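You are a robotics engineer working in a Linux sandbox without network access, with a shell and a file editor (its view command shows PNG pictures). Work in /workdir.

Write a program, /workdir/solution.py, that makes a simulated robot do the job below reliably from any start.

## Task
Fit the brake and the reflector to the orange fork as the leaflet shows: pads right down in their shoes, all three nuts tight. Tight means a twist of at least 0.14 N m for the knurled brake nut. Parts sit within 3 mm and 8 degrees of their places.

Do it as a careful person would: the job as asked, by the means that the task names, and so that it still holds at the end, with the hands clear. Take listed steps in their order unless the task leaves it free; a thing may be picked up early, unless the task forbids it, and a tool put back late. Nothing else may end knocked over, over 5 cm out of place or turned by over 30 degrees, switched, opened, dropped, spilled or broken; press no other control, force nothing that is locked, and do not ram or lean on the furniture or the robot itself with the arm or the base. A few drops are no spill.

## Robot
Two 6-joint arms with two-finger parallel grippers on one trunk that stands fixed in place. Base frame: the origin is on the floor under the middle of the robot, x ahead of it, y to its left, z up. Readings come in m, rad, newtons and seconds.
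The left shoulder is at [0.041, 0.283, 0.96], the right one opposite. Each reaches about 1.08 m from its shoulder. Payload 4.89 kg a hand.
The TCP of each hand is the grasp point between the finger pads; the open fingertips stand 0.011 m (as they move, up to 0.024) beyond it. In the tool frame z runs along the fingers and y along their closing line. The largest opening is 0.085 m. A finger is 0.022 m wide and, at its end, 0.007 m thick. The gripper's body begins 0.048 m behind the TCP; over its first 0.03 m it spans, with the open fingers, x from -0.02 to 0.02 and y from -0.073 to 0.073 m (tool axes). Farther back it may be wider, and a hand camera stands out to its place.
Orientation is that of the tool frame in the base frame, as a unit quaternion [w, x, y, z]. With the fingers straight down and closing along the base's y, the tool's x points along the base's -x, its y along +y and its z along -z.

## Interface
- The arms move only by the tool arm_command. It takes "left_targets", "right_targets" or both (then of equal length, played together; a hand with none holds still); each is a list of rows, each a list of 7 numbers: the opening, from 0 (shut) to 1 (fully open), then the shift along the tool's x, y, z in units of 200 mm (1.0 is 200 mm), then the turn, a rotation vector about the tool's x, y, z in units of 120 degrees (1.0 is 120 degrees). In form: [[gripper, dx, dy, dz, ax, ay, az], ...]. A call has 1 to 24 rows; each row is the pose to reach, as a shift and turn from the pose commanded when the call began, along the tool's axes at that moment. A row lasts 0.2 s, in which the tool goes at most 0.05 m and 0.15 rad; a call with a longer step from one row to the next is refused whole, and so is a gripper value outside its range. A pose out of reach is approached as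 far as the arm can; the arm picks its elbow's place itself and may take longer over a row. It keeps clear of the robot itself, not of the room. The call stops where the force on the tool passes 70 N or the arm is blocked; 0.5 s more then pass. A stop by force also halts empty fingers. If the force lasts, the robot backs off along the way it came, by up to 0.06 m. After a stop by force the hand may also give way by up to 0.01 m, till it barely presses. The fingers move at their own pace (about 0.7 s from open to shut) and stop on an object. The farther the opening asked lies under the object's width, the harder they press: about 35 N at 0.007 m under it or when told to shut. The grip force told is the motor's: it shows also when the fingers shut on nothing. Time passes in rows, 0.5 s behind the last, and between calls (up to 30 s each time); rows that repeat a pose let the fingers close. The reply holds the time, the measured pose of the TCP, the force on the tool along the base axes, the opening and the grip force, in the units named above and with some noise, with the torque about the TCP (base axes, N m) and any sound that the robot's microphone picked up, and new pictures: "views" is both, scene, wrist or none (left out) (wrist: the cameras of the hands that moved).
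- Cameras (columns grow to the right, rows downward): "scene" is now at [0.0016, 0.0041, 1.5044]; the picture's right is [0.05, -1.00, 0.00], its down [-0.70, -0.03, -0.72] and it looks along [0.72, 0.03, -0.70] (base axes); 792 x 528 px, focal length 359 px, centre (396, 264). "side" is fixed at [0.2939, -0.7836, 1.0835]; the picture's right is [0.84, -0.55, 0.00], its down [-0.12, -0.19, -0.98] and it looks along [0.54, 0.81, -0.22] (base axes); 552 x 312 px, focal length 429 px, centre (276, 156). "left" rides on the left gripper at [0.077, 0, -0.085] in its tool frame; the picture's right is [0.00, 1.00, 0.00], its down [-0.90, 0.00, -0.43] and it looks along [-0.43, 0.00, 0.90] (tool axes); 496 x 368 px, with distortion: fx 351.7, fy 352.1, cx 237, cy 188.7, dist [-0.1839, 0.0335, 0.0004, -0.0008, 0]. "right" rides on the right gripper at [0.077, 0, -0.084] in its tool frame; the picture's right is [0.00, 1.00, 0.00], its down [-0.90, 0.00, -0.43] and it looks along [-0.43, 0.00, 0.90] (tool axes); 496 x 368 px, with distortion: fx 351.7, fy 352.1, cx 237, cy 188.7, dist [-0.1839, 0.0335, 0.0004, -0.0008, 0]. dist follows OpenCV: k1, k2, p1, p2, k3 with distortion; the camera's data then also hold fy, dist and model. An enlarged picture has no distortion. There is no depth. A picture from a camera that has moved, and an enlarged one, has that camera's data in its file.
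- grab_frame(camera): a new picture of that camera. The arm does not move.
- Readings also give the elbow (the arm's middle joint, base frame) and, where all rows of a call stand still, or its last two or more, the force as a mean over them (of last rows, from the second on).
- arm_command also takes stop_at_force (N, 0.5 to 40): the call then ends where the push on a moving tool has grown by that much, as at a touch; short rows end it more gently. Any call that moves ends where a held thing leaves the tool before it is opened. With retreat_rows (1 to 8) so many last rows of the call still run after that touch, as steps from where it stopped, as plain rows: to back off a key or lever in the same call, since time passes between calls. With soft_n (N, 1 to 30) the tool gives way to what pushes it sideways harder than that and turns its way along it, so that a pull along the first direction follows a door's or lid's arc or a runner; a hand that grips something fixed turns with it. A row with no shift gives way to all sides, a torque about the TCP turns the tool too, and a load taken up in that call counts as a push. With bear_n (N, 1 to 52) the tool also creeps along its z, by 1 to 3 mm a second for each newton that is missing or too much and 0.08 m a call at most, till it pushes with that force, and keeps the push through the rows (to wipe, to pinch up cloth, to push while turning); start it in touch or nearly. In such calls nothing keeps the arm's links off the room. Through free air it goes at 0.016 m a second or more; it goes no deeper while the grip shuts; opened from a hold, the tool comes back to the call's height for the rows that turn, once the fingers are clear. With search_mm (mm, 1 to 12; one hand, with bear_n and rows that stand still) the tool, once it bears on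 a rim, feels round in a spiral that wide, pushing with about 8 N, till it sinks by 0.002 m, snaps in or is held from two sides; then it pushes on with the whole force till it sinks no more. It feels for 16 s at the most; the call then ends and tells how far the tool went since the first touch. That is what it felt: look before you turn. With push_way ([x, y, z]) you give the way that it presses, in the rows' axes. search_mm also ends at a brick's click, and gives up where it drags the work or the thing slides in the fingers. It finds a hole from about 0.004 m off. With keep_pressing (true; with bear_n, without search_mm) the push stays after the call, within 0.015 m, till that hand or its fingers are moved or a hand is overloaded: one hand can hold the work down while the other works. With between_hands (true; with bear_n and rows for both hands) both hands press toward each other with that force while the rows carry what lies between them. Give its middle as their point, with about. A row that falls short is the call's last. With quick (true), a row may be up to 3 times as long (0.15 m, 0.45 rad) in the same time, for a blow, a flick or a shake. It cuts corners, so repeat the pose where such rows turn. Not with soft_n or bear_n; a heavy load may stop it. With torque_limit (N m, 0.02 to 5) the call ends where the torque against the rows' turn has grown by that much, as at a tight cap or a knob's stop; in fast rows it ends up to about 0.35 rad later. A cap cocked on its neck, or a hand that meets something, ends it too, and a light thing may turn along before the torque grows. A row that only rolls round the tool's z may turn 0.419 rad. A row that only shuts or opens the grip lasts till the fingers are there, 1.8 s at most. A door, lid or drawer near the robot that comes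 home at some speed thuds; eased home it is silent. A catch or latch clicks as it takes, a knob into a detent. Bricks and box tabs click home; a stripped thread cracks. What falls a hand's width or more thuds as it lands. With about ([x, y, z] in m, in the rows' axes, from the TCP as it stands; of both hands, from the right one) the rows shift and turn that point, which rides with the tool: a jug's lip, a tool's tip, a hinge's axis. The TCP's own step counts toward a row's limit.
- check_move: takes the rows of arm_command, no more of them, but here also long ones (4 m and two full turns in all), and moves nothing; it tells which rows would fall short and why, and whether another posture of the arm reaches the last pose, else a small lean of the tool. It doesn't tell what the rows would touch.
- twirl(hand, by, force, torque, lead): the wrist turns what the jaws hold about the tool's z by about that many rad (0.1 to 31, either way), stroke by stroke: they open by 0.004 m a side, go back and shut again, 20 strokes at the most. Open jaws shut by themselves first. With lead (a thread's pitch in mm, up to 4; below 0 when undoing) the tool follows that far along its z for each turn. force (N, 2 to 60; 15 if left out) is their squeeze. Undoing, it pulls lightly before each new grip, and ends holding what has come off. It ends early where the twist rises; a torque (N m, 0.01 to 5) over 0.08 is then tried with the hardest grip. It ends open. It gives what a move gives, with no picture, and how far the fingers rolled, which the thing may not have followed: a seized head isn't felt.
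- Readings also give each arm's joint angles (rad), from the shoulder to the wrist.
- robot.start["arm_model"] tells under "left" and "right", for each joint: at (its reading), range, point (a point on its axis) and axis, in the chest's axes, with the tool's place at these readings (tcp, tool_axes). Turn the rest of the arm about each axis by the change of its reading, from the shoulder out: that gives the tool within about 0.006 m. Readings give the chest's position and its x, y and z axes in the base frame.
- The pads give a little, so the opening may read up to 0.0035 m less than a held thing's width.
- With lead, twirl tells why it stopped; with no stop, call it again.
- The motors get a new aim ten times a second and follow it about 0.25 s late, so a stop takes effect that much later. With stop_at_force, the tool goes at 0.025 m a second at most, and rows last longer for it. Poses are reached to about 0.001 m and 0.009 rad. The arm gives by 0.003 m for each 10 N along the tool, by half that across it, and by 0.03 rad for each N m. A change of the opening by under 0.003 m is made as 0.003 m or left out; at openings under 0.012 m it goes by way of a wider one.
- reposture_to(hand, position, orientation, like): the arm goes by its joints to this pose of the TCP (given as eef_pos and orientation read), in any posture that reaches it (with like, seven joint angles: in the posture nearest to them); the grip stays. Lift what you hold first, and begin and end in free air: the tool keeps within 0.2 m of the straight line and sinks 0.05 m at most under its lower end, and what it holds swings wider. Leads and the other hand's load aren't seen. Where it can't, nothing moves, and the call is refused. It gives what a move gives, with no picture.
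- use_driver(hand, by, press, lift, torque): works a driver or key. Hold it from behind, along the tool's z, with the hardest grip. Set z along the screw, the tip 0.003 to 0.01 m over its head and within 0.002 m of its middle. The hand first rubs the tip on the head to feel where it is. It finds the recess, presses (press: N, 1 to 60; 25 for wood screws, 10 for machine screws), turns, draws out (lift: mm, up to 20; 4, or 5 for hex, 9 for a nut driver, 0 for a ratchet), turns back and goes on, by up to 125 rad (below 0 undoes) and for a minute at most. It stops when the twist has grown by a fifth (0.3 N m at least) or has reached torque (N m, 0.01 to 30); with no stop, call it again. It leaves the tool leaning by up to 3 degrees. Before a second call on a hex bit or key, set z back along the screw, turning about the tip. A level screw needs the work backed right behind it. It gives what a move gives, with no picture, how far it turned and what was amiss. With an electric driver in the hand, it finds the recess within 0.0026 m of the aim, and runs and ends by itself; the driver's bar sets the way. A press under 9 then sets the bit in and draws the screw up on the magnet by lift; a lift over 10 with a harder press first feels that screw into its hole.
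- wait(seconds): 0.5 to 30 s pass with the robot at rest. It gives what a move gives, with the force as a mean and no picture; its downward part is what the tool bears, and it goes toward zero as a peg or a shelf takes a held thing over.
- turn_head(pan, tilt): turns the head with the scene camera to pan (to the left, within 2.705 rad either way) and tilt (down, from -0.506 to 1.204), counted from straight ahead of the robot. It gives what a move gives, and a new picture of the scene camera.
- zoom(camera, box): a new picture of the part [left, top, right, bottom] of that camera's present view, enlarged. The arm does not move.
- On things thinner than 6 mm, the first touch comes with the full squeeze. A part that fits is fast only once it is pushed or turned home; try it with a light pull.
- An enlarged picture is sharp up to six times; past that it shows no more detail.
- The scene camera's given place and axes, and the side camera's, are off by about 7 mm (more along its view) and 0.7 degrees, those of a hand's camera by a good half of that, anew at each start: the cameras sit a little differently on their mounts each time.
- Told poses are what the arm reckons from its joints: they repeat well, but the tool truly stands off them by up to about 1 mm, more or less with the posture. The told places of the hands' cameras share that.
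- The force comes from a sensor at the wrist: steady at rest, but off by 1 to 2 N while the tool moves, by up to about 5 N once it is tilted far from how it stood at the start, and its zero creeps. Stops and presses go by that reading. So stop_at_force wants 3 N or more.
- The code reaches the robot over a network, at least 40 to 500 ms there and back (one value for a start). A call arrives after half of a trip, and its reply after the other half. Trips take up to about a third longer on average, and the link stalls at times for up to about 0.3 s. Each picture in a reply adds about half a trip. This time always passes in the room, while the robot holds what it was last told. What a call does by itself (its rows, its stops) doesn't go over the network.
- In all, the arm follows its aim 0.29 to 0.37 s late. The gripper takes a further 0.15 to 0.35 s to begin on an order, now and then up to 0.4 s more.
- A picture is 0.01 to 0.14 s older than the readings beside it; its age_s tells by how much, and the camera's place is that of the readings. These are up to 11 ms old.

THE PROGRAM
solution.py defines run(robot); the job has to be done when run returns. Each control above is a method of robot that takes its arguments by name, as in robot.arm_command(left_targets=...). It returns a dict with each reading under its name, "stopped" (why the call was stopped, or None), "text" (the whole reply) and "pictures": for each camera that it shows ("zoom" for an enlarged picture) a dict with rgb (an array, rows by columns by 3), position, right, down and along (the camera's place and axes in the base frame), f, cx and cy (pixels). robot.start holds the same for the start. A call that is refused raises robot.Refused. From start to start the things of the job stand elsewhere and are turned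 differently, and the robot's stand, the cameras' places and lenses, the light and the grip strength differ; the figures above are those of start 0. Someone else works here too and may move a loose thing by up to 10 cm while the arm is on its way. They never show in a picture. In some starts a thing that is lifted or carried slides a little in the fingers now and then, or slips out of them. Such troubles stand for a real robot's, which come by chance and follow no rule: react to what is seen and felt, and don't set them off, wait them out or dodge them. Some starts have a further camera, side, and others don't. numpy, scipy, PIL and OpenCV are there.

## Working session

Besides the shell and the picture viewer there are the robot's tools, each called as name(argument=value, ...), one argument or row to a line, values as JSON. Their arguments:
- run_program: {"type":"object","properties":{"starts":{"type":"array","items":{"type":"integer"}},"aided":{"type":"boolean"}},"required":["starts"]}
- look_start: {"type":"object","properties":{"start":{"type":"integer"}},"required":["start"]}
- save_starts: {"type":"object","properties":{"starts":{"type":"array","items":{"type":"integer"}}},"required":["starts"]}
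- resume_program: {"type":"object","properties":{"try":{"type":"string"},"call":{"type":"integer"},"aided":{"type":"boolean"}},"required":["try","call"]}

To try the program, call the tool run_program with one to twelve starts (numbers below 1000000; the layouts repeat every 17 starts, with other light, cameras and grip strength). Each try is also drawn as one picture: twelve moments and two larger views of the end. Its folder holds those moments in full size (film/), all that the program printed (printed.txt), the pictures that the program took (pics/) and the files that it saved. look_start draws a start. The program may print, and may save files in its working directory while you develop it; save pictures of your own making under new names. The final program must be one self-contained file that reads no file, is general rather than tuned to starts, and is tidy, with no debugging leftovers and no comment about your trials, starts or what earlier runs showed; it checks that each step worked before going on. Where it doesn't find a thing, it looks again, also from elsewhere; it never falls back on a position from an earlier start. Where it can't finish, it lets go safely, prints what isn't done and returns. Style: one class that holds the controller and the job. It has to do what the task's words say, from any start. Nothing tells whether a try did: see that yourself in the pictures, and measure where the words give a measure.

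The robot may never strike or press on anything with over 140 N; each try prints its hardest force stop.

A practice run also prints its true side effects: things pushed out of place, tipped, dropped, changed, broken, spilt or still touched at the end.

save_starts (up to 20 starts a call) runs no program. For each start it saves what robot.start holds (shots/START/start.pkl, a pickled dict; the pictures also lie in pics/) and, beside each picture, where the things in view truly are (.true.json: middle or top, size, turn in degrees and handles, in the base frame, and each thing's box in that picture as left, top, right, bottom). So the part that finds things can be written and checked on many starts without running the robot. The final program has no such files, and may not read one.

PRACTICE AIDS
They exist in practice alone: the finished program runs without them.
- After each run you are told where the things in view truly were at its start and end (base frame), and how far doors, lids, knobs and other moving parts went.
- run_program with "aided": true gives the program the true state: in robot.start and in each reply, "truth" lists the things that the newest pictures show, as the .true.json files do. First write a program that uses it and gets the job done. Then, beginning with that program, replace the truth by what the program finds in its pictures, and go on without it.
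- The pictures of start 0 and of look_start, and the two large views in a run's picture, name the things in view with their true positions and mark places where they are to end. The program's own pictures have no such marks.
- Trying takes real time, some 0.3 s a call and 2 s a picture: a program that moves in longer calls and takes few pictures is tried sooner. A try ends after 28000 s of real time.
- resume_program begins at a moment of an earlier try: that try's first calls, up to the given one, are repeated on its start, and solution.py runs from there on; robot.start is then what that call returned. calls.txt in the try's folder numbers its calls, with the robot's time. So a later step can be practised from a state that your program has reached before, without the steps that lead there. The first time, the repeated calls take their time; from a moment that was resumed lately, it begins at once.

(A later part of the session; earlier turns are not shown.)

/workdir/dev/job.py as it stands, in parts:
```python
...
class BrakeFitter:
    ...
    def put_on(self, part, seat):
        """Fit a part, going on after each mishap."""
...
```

```bash
cd /workdir && cat > dev/wl.sh <<'E'
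r=$1;shift
for n in "$@"; do echo; echo == $n; grep -v measure_loose runs/${r}_start$n/log.txt | grep -E " route |take washer|bear_down|TROUBLE|GENTLE|put_on" | awk '/ route /{on=/washer/} on' | sed 's/  */ /g; s/ t=[0-9]*//; s/ ([0-9]*s)$//; s/\[ /[/g; s/route washer: cost/@/; s/ spare [0-9-]*//g; s/ camz [0-9.-]*//g; s/lean //g; s/ seat//; s/TROUBLE in \([a-z_]*\): \(.\{9\}\).*/T-\1 \2/; s/take washer: //; s/put_on.*/DONE/; s/tilt.*//; s/bear_down : False gap [0-9.]*/BD/; s/\(\.[0-9]\)[0-9]\{4,\}/\1/; s/w18 fork//' | awk '/@/{printf "\n";n=0} {printf "%s;", $0}' | grep "BD" | cut -c1-170; done
E
bash dev/wl.sh 036 421 424 427 430; grep -v measure_loose runs/036_start428/log.txt | sed -n '/^64 /,/^191 /p' | cut -c1-190 | grep -v "STOP\|slide\|find_kit"
```

```text
== 421
92 @ 4.70 left  g[-0. 9. 9.] [15 az -165][15 az -45];107 BD F [-1.6 1.1 5.6];GENTLE 10.5 [-0.8 1. 9.1];109 gap 0.0 F [-0.6 1.1 9.1];110 T-slide the washe;
133 @ 5.01 left  g[-0. -6. 12.] [37 az 17][37 az -30];148 BD F [-1.3 0.6 4.1];GENTLE 13.6 [-2.1 0.1 7.7];150 gap 13.6 F [-2.2 0.5 7.7];154 T-line_up the washe;
178 @ 5.11 left  g[-0. -6. 12.] [38 az -164][37 az -53];188 BD F [-1. 1.4 4.7];189 T-take stopped i;
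226 @ 4.65 left  g[-0. -8. 10.] [22 az -88][23 az 30];237 BD F [-0.5 -0.8 5.2];238 T-take stopped i;
246 @ 5.53 right  g[-0. 8. 10.] [23 az 54][23 az 38];258 BD F [0.6 0.4 5.5];GENTLE 11.5 [0.2 0.1 8. ];260 gap 10.1 F [-1. -0.2 8.6];261 T-slide the washe;
284 @ 5.59 left  g[-0. 7. 11.] [30 az 54][30 az 38];299 BD F [-1.6 2.1 4.6];300 gap 0.0 F [-5.1 0. 8.5];301 T-slide the washe;
325 @ 5.57 left w18 peg g[0. 11. 6.] [0 az 106][0 az 106];338 BD F [-0.5 0.5 5.1];339 gap 0.0 F [-2.4 -0.9 8.7];340 T-slide the washe;
363 @ 5.85 left w18 peg g[-0. -11. 6.] [0 az 102][0 az 102];376 BD F [-0.6 0.2 5.1];GENTLE 12.3 [-0.2 1.8 9.7];378 gap 0.0 F [-1.7 0.8 9.2];379 T-slide the washe;388 T-DO
698 @ 4.63 left  g[-0. -7. 11.] [30 az 57][30 az 68];711 BD F [-0.8 1. 5.3];712 T-take stopped i;
722 @ 4.83 left  g[-0. -6. 12.] [37 az -93][37 az -82];733 BD F [0.1 -2.6 4.1];GENTLE 17.1 [-0.2 -2.4 6.1];735 T-take stopped i;
793 @ 4.57 left  g[-0. 6. 12.] [38 az 1][37 az -82];808 BD F [-0.3 -0.6 4.9];GENTLE 17.1 [0. -0.7 4.8];810 gap 17.1 F [0. -0.8 4.9];814 T-line_up the washe;
838 @ 4.90 left  g[-0. -7. 11.] [30 az -134][30 az 67];850 BD F [-0.8 -0.9 5.9];851 T-take stopped i;
860 @ 4.90 left  g[-0. 4. 13.] [45 az 53][45 az -90];873 BD F [-0.4 0.8 3.8];GENTLE 17.1 [0. 1. 3.2];875 gap 17.1 F [-0.4 1.3 3.3];897 DONE;

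== 424
92 @ 4.44 left  g[-0. -6. 12.] [37 az 146][37 az -75];108 BD F [0.2 -0.8 5. ];GENTLE 17.0 [0.3 -2.5 5.6];110 T-take stopped i;
147 @ 4.43 left  g[-0. 6. 12.] [38 az 10][37 az -75];162 BD F [-0.2 -0.2 4.4];GENTLE 17.0 [-0.5 0.3 4.4];164 gap 17.0 F [-0.3 -0.2 4.7];168 T-line_up the washe;
192 @ 4.62 left  g[-0. -8. 10.] [23 az 76][23 az 15];208 BD F [-0.3 -0.5 3.8];209 T-take stopped i;
247 @ 2.46 left  g[-0. -6. 9.] [23 az -47][23 az 22];258 BD F [-1. 1.2 3.6];259 gap 0.0 F [-1.5 1.1 6.9];260 T-slide the washe;
282 @ 4.41 left  g[-0. 7. 11.] [30 az -160][30 az 15];296 BD F [-1.1 -1.5 5.5];GENTLE 11.5 [2.5 0.9 8.2];298 gap 0.0 F [0. 1.2 8.5];299 T-slide the washe;
322 @ 2.56 left  g[-0. 6. 9.] [23 az 39][23 az 22];334 BD F [-0.8 -0.2 3.7];335 gap 0.0 F [-3.1 -1.9 7.4];336 T-slide the washe;
360 @ 4.75 left  g[-0. -6. 12.] [37 az -95][37 az -75];372 BD F [-2.2 1.4 6.5];GENTLE 17.0 [-1.8 0.8 6.5];374 gap 17.0 F [-1.4 1. 6.7];390 T-DONE;
946 @ 2.64 left  g[-0. 8. 7.] [7 az -71][8 az 22];957 BD F [-2. 0.1 5.3];958 gap 0.0 F [-1.5 0.3 8. ];959 T-slide the washe;967 T-DONE;967 T-DONE;

== 427
88 @ 4.91 left  g[-0. 7. 11.] [30 az 71][30 az 22];101 BD F [0.9 -0.1 5.2];102 gap 17.3 F [-0.7 -0.6 5.6];106 T-line_up the washe;
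130 @ 4.43 left  g[-0. 6. 12.] [38 az 3][37 az -75];145 BD F [1.2 -0.5 5.5];146 T-take stopped i;
184 @ 4.81 left  g[-0. 4. 13.] [45 az -26][45 az -75];197 BD F [1.4 -0.3 4.1];198 gap 0.0 F [2.3 0.4 6.9];199 T-lift the washe;
221 @ 4.86 left  g[-0. 7. 11.] [30 az 30][30 az 23];236 BD F [1.6 -0.5 5.1];GENTLE 12.5 [0.4 -1.5 8.2];238 gap 0.0 F [0.1 0.2 8.5];239 T-lift the washe;
284 @ 5.37 left  g[-0. 8. 10.] [22 az -2][22 az -22];299 BD F [0.6 0.2 5.1];GENTLE 17.3 [0.4 0.4 5.2];301 gap 16.8 F [0.7 -0.9 5.4];302 T-lift the washe;
326 @ 4.74 left  g[-0. 6. 12.] [37 az -56][37 az -75];337 BD F [0.6 1.9 4.9];GENTLE 17.3 [0. 0.2 4.8];339 gap 17.3 F [0.1 0.5 4.7];357 DONE;
509 @ 4.80 left  g[-0. 6. 12.] [38 az 82][37 az -90];521 BD F [1.2 -0.7 4.1];GENTLE 17.3 [1. -0.9 3.7];523 gap 17.3 F [0.7 -0.7 3.8];527 T-line_up the washe;
550 @ 4.72 left  g[-0. 6. 12.] [37 az -28][37 az -90];562 BD F [-0.1 -0.4 5.7];563 gap 17.3 F [0.7 1.5 5.7];579 DONE;

== 430
90 @ 4.68 right  g[-0. 4. 13.] [45 az 10][45 az -8];105 BD F [1.1 0.2 5.8];106 gap 17.5 F [1.1 0.1 6.4];108 T-line_up the washe;
132 @ 5.01 left  g[-0. 6. 12.] [37 az -132][37 az -60];145 BD F [0.5 -0.8 5.3];146 gap 0.0 F [1.4 0.5 6.8];147 T-slide the washe;
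170 @ 4.85 right  g[-0. 6. 12.] [38 az 40][38 az 30];183 BD F [0.7 0.1 4.4];184 gap 0.0 F [-1.1 -1.3 6.7];185 T-slide the washe;
228 @ 5.72 right  g[-0. 6. 12.] [37 az 45][37 az -0];241 BD F [0. 0.2 5.9];GENTLE 12.5 [-0.3 -0.1 8.4];243 gap 0.0 F [-0.1 0.1 7.7];244 T-slide the washe;
268 @ 6.01 left  g[-0. -7. 11.] [30 az 5][30 az -30];284 BD F [-0.5 0. 3.5];GENTLE 12.0 [-1.8 0.6 6.3];286 T-take stopped i;
296 @ 6.56 left  g[-0. -2. 13.] [52 az 20][52 az -75];309 BD F [-1.2 0.8 5.4];GENTLE 17.5 [-1.7 0.8 5.3];311 gap 17.5 F [-1.6 0.9 5.4];334 DONE;
64 t=140 TROUBLE in line_up: the reflector is not where it should be
72 t=151 recover :  gap 85.0 F [ 0.6  0.1 -0.5] (12s)
78 t=160 spot reflector: 1 found gap 85.0 F [0.5 0.4 0.2] (12s)
86 t=181 spot reflector: 1 found gap 85.0 F [ 1.   0.1 -0.5] (21s)
86 t=181 route reflector: cost 2.09 right w52 seat board g[50. -0.  2.] [lean 42 az 88 camz 0.7 spare 41][lean 15 az -0 camz -0.3 spare 272] (15s)
86 t=181 confirm reflector: True gap 85.0 F [ 1.   0.1 -0.5] (54s)
86 t=181 search reflector:  gap 85.0 F [ 1.   0.1 -0.5] (74s)
86 t=181 route reflector: cost 2.09 right w52 seat board g[50. -0.  2.] [lean 42 az 88 camz 0.7 spare 41][lean 15 az -0 camz -0.3 spare 272] (14s)
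  fit061 come_to q=0.50 [ 0.9  0.6 -1.8  1.9 -0.7  0.4] err [-0.3  1.1 -2.8] dyaw 2 tilt 121/56
  fit062 come_to q=0.50 [-0.2  0.1  0.  -0.   0.  -0.5] err [-0.5  0.9 -2.8] dyaw 1 tilt 121/56
96 t=215 take reflector:  gap 51.9 F [ 1.2 -0.3 -0.6] (31s)
97 t=217 lift :  gap 51.9 F [ 1.   0.5 -1.1] (3s)
  fit063 measure_load q=0.44 [-0.  -0.2  0.  -0.  -0.  -0.4] err [ 0.9  2.5 -2.3] dyaw 0 tilt 180/3
  fit064 measure_load q=0.51 [ 0.1 -0.3 -0.  -0.1 -0.6  0.6] err [ 0.2  3.1 -6.3] dyaw -2 tilt 170/3
106 t=230 line_up :  gap 51.9 F [-0.2  0.6 -0.6] (20s)
107 t=233 insert : True gap 51.9 F [ 0.1  0.6 -0.4] h 0.2 (5s)
  fit065 check_seat q=0.59 [-2.1 -0.2 -5.7 -0.5 -1.1  1.1] err [ 0.3  0.9 -6.5] dyaw 0 tilt 179/0
  fit066 check_seat q=0.58 [-2.2 -0.3 -9.6 -0.3 -1.   1.2] err [ 0.4  0.9 -6.3] dyaw 0 tilt 179/0
113 t=239 check_seat reflector: off [-2.2  1.1  6.5 -0.5  1.1 -1.1] gap 71.0 F [ 0.7  0.2 -0.6] (5s)
113 t=239 route reflector: cost 3.59 right w18 seat board g[-4.  0.  0.] [lean 21 az -178 camz 0.4 spare 163][lean 22 az 180 camz 0.4 spare 156] (12s)
  fit067 come_to q=0.58 [-1.   0.  -0.2  1.8  0.3  0.4] err [ 0.4 -0.1 -6.6] dyaw 0 tilt 178/0
  fit068 come_to q=0.55 [ 0.2  0.2 -0.  -0.   0.   0.2] err [ 0.3  0.1 -6.6] dyaw 1 tilt 178/0
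125 t=269 take reflector:  gap 17.9 F [ 0.6  0.  -0.1] (33s)
126 t=270 lift :  gap 17.9 F [ 0.7  0.8 -1. ] (3s)
  fit069 measure_load q=0.49 [-0.2  0.4  0.  -0.   0.3 -0.9] err [-0.8  0.5 -7.2] dyaw 1 tilt 180/2
  fit070 measure_load q=0.60 [-0.1  0.  -0.  -0.  -0.2 -0.4] err [-0.6  0.6 -3.5] dyaw -0 tilt 172/2
135 t=281 line_up :  gap 17.9 F [ 0.6  0.2 -1. ] (16s)
136 t=285 insert : False gap 17.9 F [0.5 0.3 0.4] h -4.9 (5s)
  fit071 measure_load q=0.53 [ 0.2 -0.   0.   0.   0.2  0.5] err [-0.7  0.5 -7.1] dyaw 0 tilt 180/1
  fit072 measure_load q=0.65 [ 1.2 -0.1 -0.   0.   0.1 -0.5] err [-0.7  0.1  2.5] dyaw -0 tilt 162/1
146 t=297 line_up :  gap 17.9 F [ 0.8  0.3 -0.4] (17s)
147 t=300 insert : False gap 17.9 F [ 0.1  0.8 -0.7] h -5.0 (3s)
  fit073 measure_load q=0.59 [-0.1  0.   0.  -0.   0.2 -0.1] err [-0.4  0.7 -7.6] dyaw 1 tilt 180/2
  fit074 measure_load q=0.26 [ 0.3  0.   0.   0.   0.  -1. ] err [4.8 0.6 1.9] dyaw -9 tilt 163/2
156 t=313 line_up :  gap 17.9 F [ 0.7  0.3 -0.6] (16s)
157 t=316 insert : False gap 17.9 F [ 0.4  0.5 -0.8] h -4.7 (4s)
  fit075 measure_load q=0.42 [ 0.2 -0.   0.   0.   0.3  0.3] err [-0.6 -0.  -7.4] dyaw -0 tilt 180/2
  fit076 measure_load q=0.37 [ 0.3  0.2 -0.  -0.   0.  -1.7] err [ 2.7  0.3 -3.9] dyaw -7 tilt 174/2
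166 t=327 line_up :  gap 17.9 F [ 1.1  0.  -1.1] (12s)
167 t=330 insert : False gap 17.9 F [ 0.9  0.  -0.7] h -4.8 (3s)
  fit077 measure_load q=0.52 [-0.   0.6  0.   0.   0.3  0.2] err [-0.2  0.7 -8. ] dyaw -0 tilt 180/2
  fit078 measure_load q=0.32 [ 0.1  0.1  0.  -0.   0.  -0.5] err [ 4.   1.  -4.7] dyaw -8 tilt 173/2
176 t=341 line_up :  gap 17.9 F [ 0.5  0.2 -0.9] (14s)
177 t=345 insert : False gap 17.9 F [ 0.7  0.3 -1.1] h -4.8 (3s)
  fit079 measure_load q=0.62 [-0.4 -0.2  0.   0.   0.2  0.7] err [-0.6 -0.2 -7.7] dyaw -1 tilt 180/1
  fit080 measure_load q=0.31 [ 0.7  0.2 -0.  -0.   0.1 -0.5] err [ 3.1  0.4 -5.4] dyaw -9 tilt 175/1
190 t=361 line_up :  gap 17.9 F [ 0.3  0.9 -1.2] (18s)
```

```bash
cd /workdir; ls; cat dev/make.sh; wc -l src/*.py
```

```text
dev
pics
runs
shots
solution.py
solution_034.py
src
src_ctx10a
src_ctx3
src_ctx4
src_ctx6a
src_ctx7a
src_ctx7b
src_ctx8a
src_ctx8b
src_ctx9a
src_ctx9b
start0
#!/bin/bash
# usage: make.sh [dev-tail]; builds dev/job.py and solution.py
cd /workdir; cat src/[a-e]_*.py > dev/job.py
if [ -n "$1" ]; then printf 'import sys; sys.path.insert(0,"/workdir/dev")\n' > solution.py; cat dev/job.py dev/harness.py "$1" >> solution.py; else cp dev/job.py solution.py; fi
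  225 src/a_geom.py
  168 src/b_kit.py
  290 src/c_vision.py
  215 src/d_control.py
  719 src/e_job.py
 1617 total
```

```bash
cd /workdir; sed -n 1,380p src/e_job.py
```

```text
    # ---- finding the kit

    def lay_out(self):
        """The fixtures of the kit's board, and its parts with the holders in which to seek them first."""
        self.board, self.fork = Record(name="board", pose=np.eye(4)), make_thing("fork", STUDS, np.eye(4))
        rests = [make_thing("rest", rest(), shift(x, -135)) for x in (-345, 235)]
        pockets = [make_thing("pocket", pocket(), shift(x, -175)) for x in (-165, -120)]
        pegs = [make_thing("peg", peg(), shift(*place)) for place in
                ((-65, -185), (-17, -185), (-65, -130), (-17, -130), (50, -160), (100, -160), (150, -160))]
        posts = [make_seat(thing, shift(z=42), 8) for thing in rests]
        slots = [make_seat(thing, turn(z=angle), 14, 2) for thing in pockets for angle in (0, np.pi)]
        pins = [make_seat(thing, shift(z=12), 7) for thing in pegs]

        def rolled(*angles):
            return [turn(x=angle * DEG) for angle in angles]

        def rings(name, radius, height, colour, levels, stands):
            rolls = height > 5
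            sites = ([(shift(z=z), 2 * radius, (z - levels[0]) / 100) for z in levels]
                     + [(shift(radius - 3, 0, height / 2) @ ALONG_Z, height, MAKESHIFT_COST)] * rolls)
            return [make_part(name, ring(radius, height), colour, pose_on(stand), sites, stands, is_round=True,
                              flip=shift(z=height) @ turn(x=np.pi), lying=rolled(0, 90)[:1 + rolls])
                    for stand in stands]

        self.arms = [make_part(name, brake_arm(side), "grey", None,
                               [(shift(30, 20.2 * side, z), 18, abs(z - 4) / 200) for z in (6, -4, 12, -14, -26)]
                               + [(shift(z=9) @ turn(z=(90 + off) * DEG), 23, abs(off) / 300)
                                  for off in (0, -15, 15, -30, 30, -40, 40)]
                               + [(shift(z=8) @ ALONG_Z, 16, MAKESHIFT_COST),
                                  (shift(55, side, 11.5) @ turn(z=(90 + 6 * side) * DEG), 12, MAKESHIFT_COST)],
                               posts, [(-4, 0, 16), (4, 0, 16), (70, 0, 16)],
                               lying=rolled(55 * side, 90, -90, 180), propped=rolled(0, 28 * side))
                     for name, side in (("clamp arm", -1), ("cradle arm", 1))]
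        self.pads = [make_part("pad", pad(), "red", thing.pose,
                               [(shift(z=z) @ ALONG_Y, 7.9, 0) for z in (54, 57)]
                               + [(shift(0, -3.5, z), 12, 0.3 if z > 50 else MAKESHIFT_COST) for z in (54, 57, 42, 30)]
                               + [(shift(z=30) @ ALONG_Z, 60, MAKESHIFT_COST)]
                               + [(shift(0, -2.4, z), 11.5, MAKESHIFT_COST + 1) for z in (50, 35)],
                               slots, sight=22 * DEG, flip=shift(z=60) @ turn(y=np.pi), propped=rolled(0),
                               lying=[turn(x=90 * DEG) @ turn(z=angle * DEG) for angle in (0, 106, 180)])
                     for thing in pockets]
        self.washers = rings("washer", 9, 2, "brass", (1,), pins[:2])
        self.sleeves = rings("sleeve", 7, 12, "grey", (9,), pins[2:4])
        self.nuts = rings("nut", 9, 10, "grey", (6, 8, 10), pins[4:])
        self.booster = make_part("booster", booster(), "red", shift(-385, 0, 12),
                                 [(shift(29.9 + 51.7 * np.cos(angle), 50 * np.sin(angle), z) @ turn(z=angle), 18.5, z / 20)
                                  for z in (3, 5.5) for angle in np.arange(-105, 106, 15) * DEG],
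                                 marks=[(x, y, 5) for x in (-5, 3) for y in (-42, 42)], flip=shift(z=5) @ turn(x=np.pi))
        self.reflector = make_part("reflector", reflector(), "grey", shift(331, 0, 10),
                                   [(shift(x, 0, 5) @ ALONG_Y, 52, 0) for x in (42, 50)]
                                   + [(shift(46, y, z), 36, z / 20) for y in (-19, -15, 15, 19) for z in (4, 6)]
                                   + [(shift(x, 0, 1.5) @ ALONG_Y, 18, MAKESHIFT_COST) for x in (0, 12)],
                                   marks=[(0, 0, 3), (19, 0, 3)], lying=rolled(0, 90, -90, 180))
        rails = ([box(x - 3, x + 3, -58, 58, 0, 12) for x in (-363, -323)]
                 + [box(x - 3, x + 3, -26, 26, 0, 10) for x in (345, 381)])
        self.fixtures = [self.fork, make_thing("jig", JIG + rails, np.eye(4)), *rests, *pockets, *pegs]
        self.parts = [*self.arms, *self.pads, *self.washers, *self.sleeves, self.booster, *self.nuts, self.reflector]
        for part in self.parts:
            part.grasps, part.widths, part.looseness = self.grasps(part)

    def spot_jig(self, views, guesses):
        """The kit's rough pose from the orange fork over its blue plate, or None."""
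        plate = np.array([(x, y, 6.0) for x in range(-180, 220, 22) for y in (-60, 0, 60)])
        legs = filling(make_shape(LEGS), 90)
        poses, scores = hunt(blob_scorer(views, [("orange", legs), ("blue", plate)], 20), guesses, legs, LEVEL, 20, 2)
        return poses[0] if scores[0] > 0.08 else None

    def survey(self):
        for hand in HANDS:
            self.hand = hand
            self.park()
        guesses = twist([(x, y, BENCH_HEIGHT, 0, 0, angle * DEG) for x in range(550, 1200, 25)
                         for y in range(-450, 451, 30) for angle in range(0, 360, 12)])
        for pan in (0, 0.4, -0.4):
            self.reply = self.robot.turn_head(pan=pan, tilt=0.7)
            self.kit = self.spot_jig([make_view(self.reply["pictures"]["scene"])], guesses)
            if self.kit is not None:
                break
        else:
            raise RuntimeError("the fork is not in sight")
        for hand, arm, x in zip(HANDS, self.arms[::-1], (-320, 270)):
            self.use(hand)
            views = self.calibrate(np.array([x, -150, 15]))
            self.find_kit()
            arm.last_seen = shift(x, -150)
            arm.pose = next((pose for _, pose in self.spot(arm, views, np.array([x, -150]), 170)), None)

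    def calibrate(self, point):
        """Learn how the camera of the hand in use sits on its mount; gives the views used."""
        views = [view for aside in ((-70, -25, 0), (0, 45, 20), (70, -25, 0))
                 for view in self.inspect(point + aside, 140, 1)]
        for distance, half in ((210, 80), (250, 100)):
            views += self.inspect(point, half, 5, distance)
            result = calibrate(views)
            if result is not None:
                self.mount[self.hand] = result[0]
                for view in views:
                    view.camera = view.told @ result[0]
                return views
        raise RuntimeError(f"the {self.hand} camera shows too little to measure by")

    def find_kit(self):
        """Measure the kit's pose with the camera of the hand in use."""
        for distance in (220, 260, 300):
            views = self.inspect(np.array([40, 0, 60]), 0.5 * distance, 3, distance)
            guesses = self.kit @ twist([(x, y, 0, 0, 0, angle * DEG) for x in range(-120, 121, 15)
                                        for y in range(-120, 121, 15) for angle in range(-30, 31, 6)])
            rough = self.spot_jig(views, guesses)
            if rough is not None:
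                self.kit = fit(views, make_shape(STUDS + PLATE), rough, np.array([8, 4, 4, 0, 0, 0.02]),
                               screens=[(make_shape(LEGS, 50), rough)])[0]
                self.kit, score = fit(views, self.fork.shape, self.kit, np.array([1.5, 1.5, 1.5, 0, 0, 0.005]),
                                      screens=self.screens(self.fork))
                if score > 0.4:
                    return
        raise RuntimeError("the fork's studs can't be made out")

    # ---- finding the parts

    def spot(self, part, views, around, span, likely=()):
        """The scores and poses, best first, at which a part may show in these views within `span` of a point."""
        steps = np.linspace(-span, span, int(2 * span / np.clip(part.size / 2, 5, 14)) + 1)
        headings = twist([(0, 0, 0, 0, 0, angle * DEG) for angle in (range(0, 180, 30) if part.is_round else range(0, 360, 18))])
        places = twist([(around[0] + x, around[1] + y, 0, 0, 0, 0) for x in steps for y in steps])
        places[:, 2, 3] = ground(places[:, :3, 3])
        places = self.kit @ places[places[:, 2, 3] < 10]
        if not views or not len(places):
            return []
        known = [(thing.shape, self.kit @ thing.pose) for thing in self.things(part, *self.fixtures[1:])]
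        blobs, guesses = blob_scorer(views, [(part.colour, part.filling[:40])], 8, known), list(likely)

        def score(poses, blur):
            return blobs(poses, blur) + outline_scores(views, part.shape, poses, blur / 2)

        level = ((places[:, None] @ headings @ lie).reshape(-1, 4, 4) for lie in part.lying + part.propped)
        for poses in (*level, tumbled(part, views, places, known)):
            poses = ranked(blobs, poses, 5)[0][:1500]
            for jitter in (LEVEL, np.ones(6)):
                guesses += list(inv(self.kit) @ hunt(score, poses, part.filling, jitter, 3 + part.size / 12, 2)[0])
        guesses = list(likely) + list(inv(self.kit) @ ranked(score, self.kit @ guesses, 1.5)[0][:6])
        others = np.array([(other.pose @ other.middle)[:3, 3] for other in self.things(part, *self.fixtures)])
        found = []
        for pose, score in sorted((self.measure_loose(part, views, guess) for guess in guesses), key=lambda pair: -pair[1]):
            middle = (pose @ part.middle)[:3, 3]
            if score > 0.36 and heights(part, pose).min() > -4 and norm(others - middle, axis=1).min() > 5.5:
                found.append((score, pose))
                others = np.vstack([others, middle])
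        return found

    def face(self, point):
        """Change hands if the other one is much nearer to a point of the kit's frame."""
        point = carry(self.kit, point[None])[0]
        self.use(min(HANDS, key=lambda hand: norm(point - SHOULDERS[hand]) + 100 * (hand != self.hand)))

    def confirm(self, part, seat, pose, least):
        """Look closely whether a part lies at about this pose, and note it if it shows well and can be got at."""
        middle = (pose @ part.middle)[:3, 3]
        views = self.inspect(middle, part.size + 18, 4, 170)
        for score, pose in self.spot(part, views, middle, 12, [pose])[:1]:
            part.pose = shift(z=-min(heights(part, pose).min(), 0)) @ pose
            if score > least and (is_caught(part, seat) or self.route(part, seat) is not None):
                return True
        part.pose = None
        return False

    def search(self, part, seat):
        """Find a part: first where it was last seen, then all over the board and round it."""
        last = (part.last_seen @ part.middle)[:3, 3]
        likely = [part.last_seen, pose_on(seat, seat.drop * seat.threaded)] + [pose_on(stand) for stand in part.stands]
        places = sorted((np.array([x, y, 10]) for x in range(-450, 451, 180) for y in (-190, -50, 90)),
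                        key=lambda place: norm(place - last))
        for distance, least in ((250, 0.62 if part.is_round else 0.46), (210, 0.57 if part.is_round else 0.4)):
            for place in [np.r_[last[:2], min(last[2], 40)]] + places:
                self.face(place)
                near = [pose for pose in likely if norm((pose[:3, 3] - place)[:2]) < 100]
                found = self.spot(part, self.inspect(place, 130, 3, distance), place, 130, near)
                if any(self.confirm(part, seat, pose, least) for _, pose in found[:3]):
                    return
        raise LookupError(f"the {part.name} is nowhere to be seen and gripped")

    # ---- planning

    def strain(self, hand, tools, rise, sight=None):
        """What each tool pose costs in reach, lean and the slant of its sight; endless where it won't do."""
        spare = np.minimum(reach(hand, tools), reach(hand, shift(z=rise) @ tools))
        lean = np.arccos(-tools[..., 2, 2].clip(-1, 1))
        slant = np.arccos(-(tools[..., 2, :3] @ unit(PINCH - self.eye[hand][:3, 3])).clip(-1, 1))
        cost = 0.15 * lean + 0.03 * np.maximum(0, 25 - spare)
        if sight is None:
            cost += 0.4 * slant ** 2
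        else:
            cost += 1.2 * (slant - sight) ** 2 + (slant < sight / 2)
        return np.where((spare > 2) & (lean < 66 * DEG) & (slant < 80 * DEG), cost, np.inf)

    def way_out(self, tool):
        """Poses 10 mm apart that lead back along the fingers, if these are down by the fork; else just the tool's."""
        x, y, z = carry(inv(self.kit) @ tool, PINCH[None])[0]
        return [tool @ shift(z=-back) for back in range(0, 51 if abs(x) < 270 and abs(y) < 85 and z < 30 else 1, 10)]

    def way_off(self, tool):
        """The way out from a part, and five more steps as near straight up as the open fingers allow."""
        way, up = self.way_out(tool), unit(UP - tool[:3, 1] * tool[2, 1])
        return way + [shift(*rise * up) @ way[-1] for rise in range(10, 51, 10)]

    def grasps(self, part):
        """The tool's poses in a part's frame that grip it, their widths, and their costs in hold and view."""
        thickness = np.ptp(part.shape.points, axis=0).min()
        holds = HOLDS + CORNER_HOLDS * int(thickness < 9) + TIP_HOLDS * int(3 < thickness < 9)
        swings = np.array([turn(z=flip) @ turn(y=roll * DEG) for flip in (-np.pi / 2, np.pi / 2)
                           for roll in np.arange(0, 360, 7.5) if abs(roll - 180) < 113 or len(part.flips) == 1])
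        looseness = np.tile([cost for _, _, cost in holds], len(swings))
        eye, results = self.eye["left"], []
        for site, width, cost in part.sites:
            tips = np.array([shift(across, 0, depth - finger_tip(width)) for across, depth, _ in holds])
            tools = (site @ swings[:, None] @ tips).reshape(-1, 4, 4)
            marks = carry(inv(tools), part.marks).reshape(-1, 3)
            rays = carry(inv(eye), marks)
            unseen = (abs(rays[:, :2]) > rays[:, 2:] * [0.75, 0.56]).any(1) | hidden(fingers(width).solids, marks, eye[:3, 3])
            results.append((tools, np.full(len(tools), width), cost + looseness + 0.008 * abs((inv(site) @ part.middle)[1, 3])
                            + 2 * unseen.reshape(len(tools), -1).mean(1) ** 2))
        return [np.concatenate(column) for column in zip(*results)]

    def make_ends(self, part, pose, variants, price, others):
        """For each hand, what each grasp of a part costs at one end of a move, with a `price` for the tool's poses.

        The part is gripped as if turned by one of the variants, which leave it looking the same.
        """
        tools, both, ends = pose @ variants @ part.grasps[:, None], np.vstack([others, carry(pose, part.cloud)]), {}
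        for hand in HANDS:
            costs = price(hand, tools)
            ends[hand] = Record(pose=pose, variants=variants, costs=costs, least=costs.min(1), chosen={},
                                others=others, both=both)
        return ends

    def pickings(self, part, pose):
        """The ends at which a part is taken up; a grip like one that failed there costs more."""
        def price(hand, tools):
            costs = self.strain(hand, self.kit @ tools, 40)
            for miss in part.misses:
                likeness = (tools[..., :3, 1] @ miss[:3, 1] * (tools[..., :3, 2] @ miss[:3, 2])) ** 8
                costs += likeness / (1 + (norm((tools - miss)[..., :3, 3], axis=-1) / 25) ** 2)
            return costs

        flips = [flip for flip in part.flips if (pose @ flip)[2, 2] > -0.7] or part.flips
        return self.make_ends(part, pose, np.vstack([flip @ part.spins for flip in flips]), price, self.obstacles(part))

    def placings(self, part, seat):
        """The ends at which a part is set on a seat; a nut needs room for its first turn too."""
        def price(hand, tools):
            costs = self.strain(hand, self.kit @ tools, seat.depth + 7, None if seat.base is self.board else part.sight)
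            return np.max([np.roll(costs, count, 1) for count in range(round(first_turn / SPIN) + 1)], 0)

        pose, first_turn, others = pose_on(seat, seat.drop), FIRST_TURN * seat.threaded, self.obstacles(part)
        if seat.threaded:
            others = carry(swung(pose, np.eye(4), 0, first_turn, 0.3), others).reshape(-1, 3)
        return self.make_ends(part, pose, part.spins, price, others)

    def rooms(self, part, hand, end, tool, width):
        """The clearances that a grip needs at one end of a move.

        The open fingers must clear the other things and the part itself, the shut ones only the former.
        A part that is drawn out from under the fork must clear them too.
        """
        yield self.clearance(hand, tool, width + 6, end.both)
        yield self.clearance(hand, tool, width, end.others)
        way = inv(self.kit) @ self.way_off(self.kit @ tool)
        for pose in way[1::2]:
            yield self.clearance(hand, pose, width + 6, end.both)
        for pose in way[2:] if len(self.way_out(self.kit @ tool)) > 1 else ():
            yield self.part_clearance(part, pose @ inv(tool) @ end.pose, end.others) + 2

    def refine(self, part, hand, end, number):
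        """Choose the variant for a grasp at one end, with its clearance counted into the cost."""
        costs = end.costs[number]
        order, end.least[number], end.chosen[number] = np.argsort(costs), np.inf, None
        for index in (*order[:6], *order[6::3]):
            if costs[index] >= end.least[number]:
                break
            rooms = self.rooms(part, hand, end, end.pose @ end.variants[index] @ part.grasps[number], part.widths[number])
            for room in itertools.accumulate(rooms, min):
                if room <= 0.8:
                    break
            cost = costs[index] + 0.4 * max(0, 2.7 - room)
            if room > 0.8 and cost < end.least[number]:
                end.least[number], end.chosen[number] = cost, end.variants[index]

    def plan(self, part, pickings, placings, limit=np.inf):
        """The cheapest hand and grasp that suit both ends of a move, or None if none costs less than the limit."""
        best = None
        for hand in sorted(HANDS, key=lambda hand: hand != self.hand):
            first, last = pickings[hand], placings[hand]
            while True:
                totals = part.looseness + first.least + last.least + 0.2 * (hand != self.hand)
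                number = totals.argmin()
                if totals[number] >= limit:
                    break
                rough = [end for end in (first, last) if number not in end.chosen]
                if rough:
                    self.refine(part, hand, rough[0], number)
                else:
                    limit = totals[number]
                    best = Record(cost=limit, hand=hand, width=part.widths[number], grasp=part.grasps[number],
                                  turned=first.chosen[number], spin=last.chosen[number])
        return best

    def plan_strokes(self, nut, seat):
        """The hand, its grasp at mid stroke and its swing each way that turn a nut on its stud."""
        axis, cloud, best = pose_on(seat), self.obstacles(nut), Record(merit=-np.inf)
        spins = np.array([turn(z=angle) for angle in np.arange(0, 360, 5) * DEG])
        for hand, lean in itertools.product(HANDS, np.arange(-60, 61, 6) * DEG):
            side = np.copysign(11, lean)
            lowest_corner = shift(side * (abs(lean) / (45 * DEG) - 1), 0, 2.5)
            grasps = spins @ lowest_corner @ leaning(lean, 0) @ shift(side, 0, -finger_tip(NUT_WIDTH))
            free = np.array([reach(hand, self.kit @ tool) > 6 and reach(hand, shift(z=20) @ self.kit @ tool) > 2
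                             and self.clearance(hand, tool, NUT_WIDTH + 6, cloud) > 1.8 for tool in axis @ grasps])
            for count in range(1, 9):
                free = free & np.roll(free, 1) & np.roll(free, -1)
                merit = count - 2 * abs(lean) - 2 * (hand != self.hand) - (lean < 0)
                if free.any() and merit > best.merit:
                    roomy = np.argmax(np.where(free, reach(hand, self.kit @ axis @ grasps), -1))
                    best = Record(merit=merit, hand=hand, grasp=grasps[roomy], swing=5 * count * DEG)
        if best.merit == -np.inf:
            raise RuntimeError("no hand can turn the nut")
        return best

    def bare_spots(self, part):
        """Seats on the open board for a part, one for each way that it can lie and point."""
        cloud = self.obstacles(part)
        places = np.array(list(itertools.product(range(-300, 301, 15), range(-200, -109, 15))))
        openness = cdist(places, cloud[::5, :2]).min(1)
        places = places[np.argsort(0.1 * norm(places - (part.pose @ part.middle)[:2, 3], axis=1) - openness)[:40]]
        for lie in part.lying:
            for heading in range(0, 360, 360 if part.is_round and lie[2, 2] > 0.5 else 45):
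                poses = (shift(*place) @ turn(z=heading * DEG) @ lie for place in places)
                free = (pose for pose in poses if self.part_clearance(part, pose, cloud) > 14)
                yield from (make_seat(self.board, pose, 0) for pose in itertools.islice(free, 1))

    def route(self, part, seat):
        """The first move on a part's cheapest way to its seat, which may lead over stands and spots for new grips."""
        stands = [stand for stand in part.stands
                  if not any(is_caught(other, stand) for other in self.things(part, *self.fixtures))]
        goal, *stops = (Record(seat=stop, pose=pose_on(stop), cost=np.inf, placings=None, first=None)
                        for stop in (seat, *stands, *self.bare_spots(part)))
        here = Record(pose=part.pose, cost=0.0, first=None)
        while here is not None and here.cost < goal.cost:
            stops, pickings = [stop for stop in stops if stop is not here], self.pickings(part, here.pose)
            for stop in (goal, *stops):
                spent = here.cost + REGRIP_COST * (stop is not goal)
                limit = min(stop.cost, goal.cost - 0.5 * (stop is not goal)) - spent
                if limit > 0.1:
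                    stop.placings = stop.placings or self.placings(part, stop.seat)
                    plan = self.plan(part, pickings, stop.placings, limit)
                    if plan is not None:
                        stop.cost, stop.first = spent + plan.cost, here.first or Record(seat=stop.seat, **vars(plan))
            here = min(stops, key=lambda stop: stop.cost, default=None)
        return goal.first

    # ---- measuring

    def lose(self, part, pose, why="is not where it should be"):
        """Note that a part has to be sought anew, beginning at this pose."""
        part.last_seen, part.pose = inv(self.kit) @ pose, None
        if part is self.load:
            self.load = None
        raise RuntimeError(f"the {part.name} {why}")

    def measure_part(self, part, views, guess, place, height, tilt):
        """The pose in the kit's frame of a part near a guess, and how well it shows there."""
        guess, slack = self.kit @ guess, np.array([place, place, height, tilt, tilt, 0.03 * place])
        pose, score = fit(views, part.shape, guess, slack, shift(*(guess @ part.middle)[:3, 3]), self.screens(part))
        return inv(self.kit) @ pose, score

    def measure_loose(self, part, views, guess):
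        """Like measure_part for a part at any tilt; it is taken to lie or stand squarely if it shows as well so."""
        guess = max((guess @ flip for flip in part.flips), key=lambda pose: pose[2, 2])
        pose, score = self.measure_part(part, views, guess, 2, 2, 0.06)
        square, rival = self.measure_part(part, views, squared(part, pose), 1, 1, 0)
        return (square, rival) if rival > score - 0.03 else (pose, score)
```

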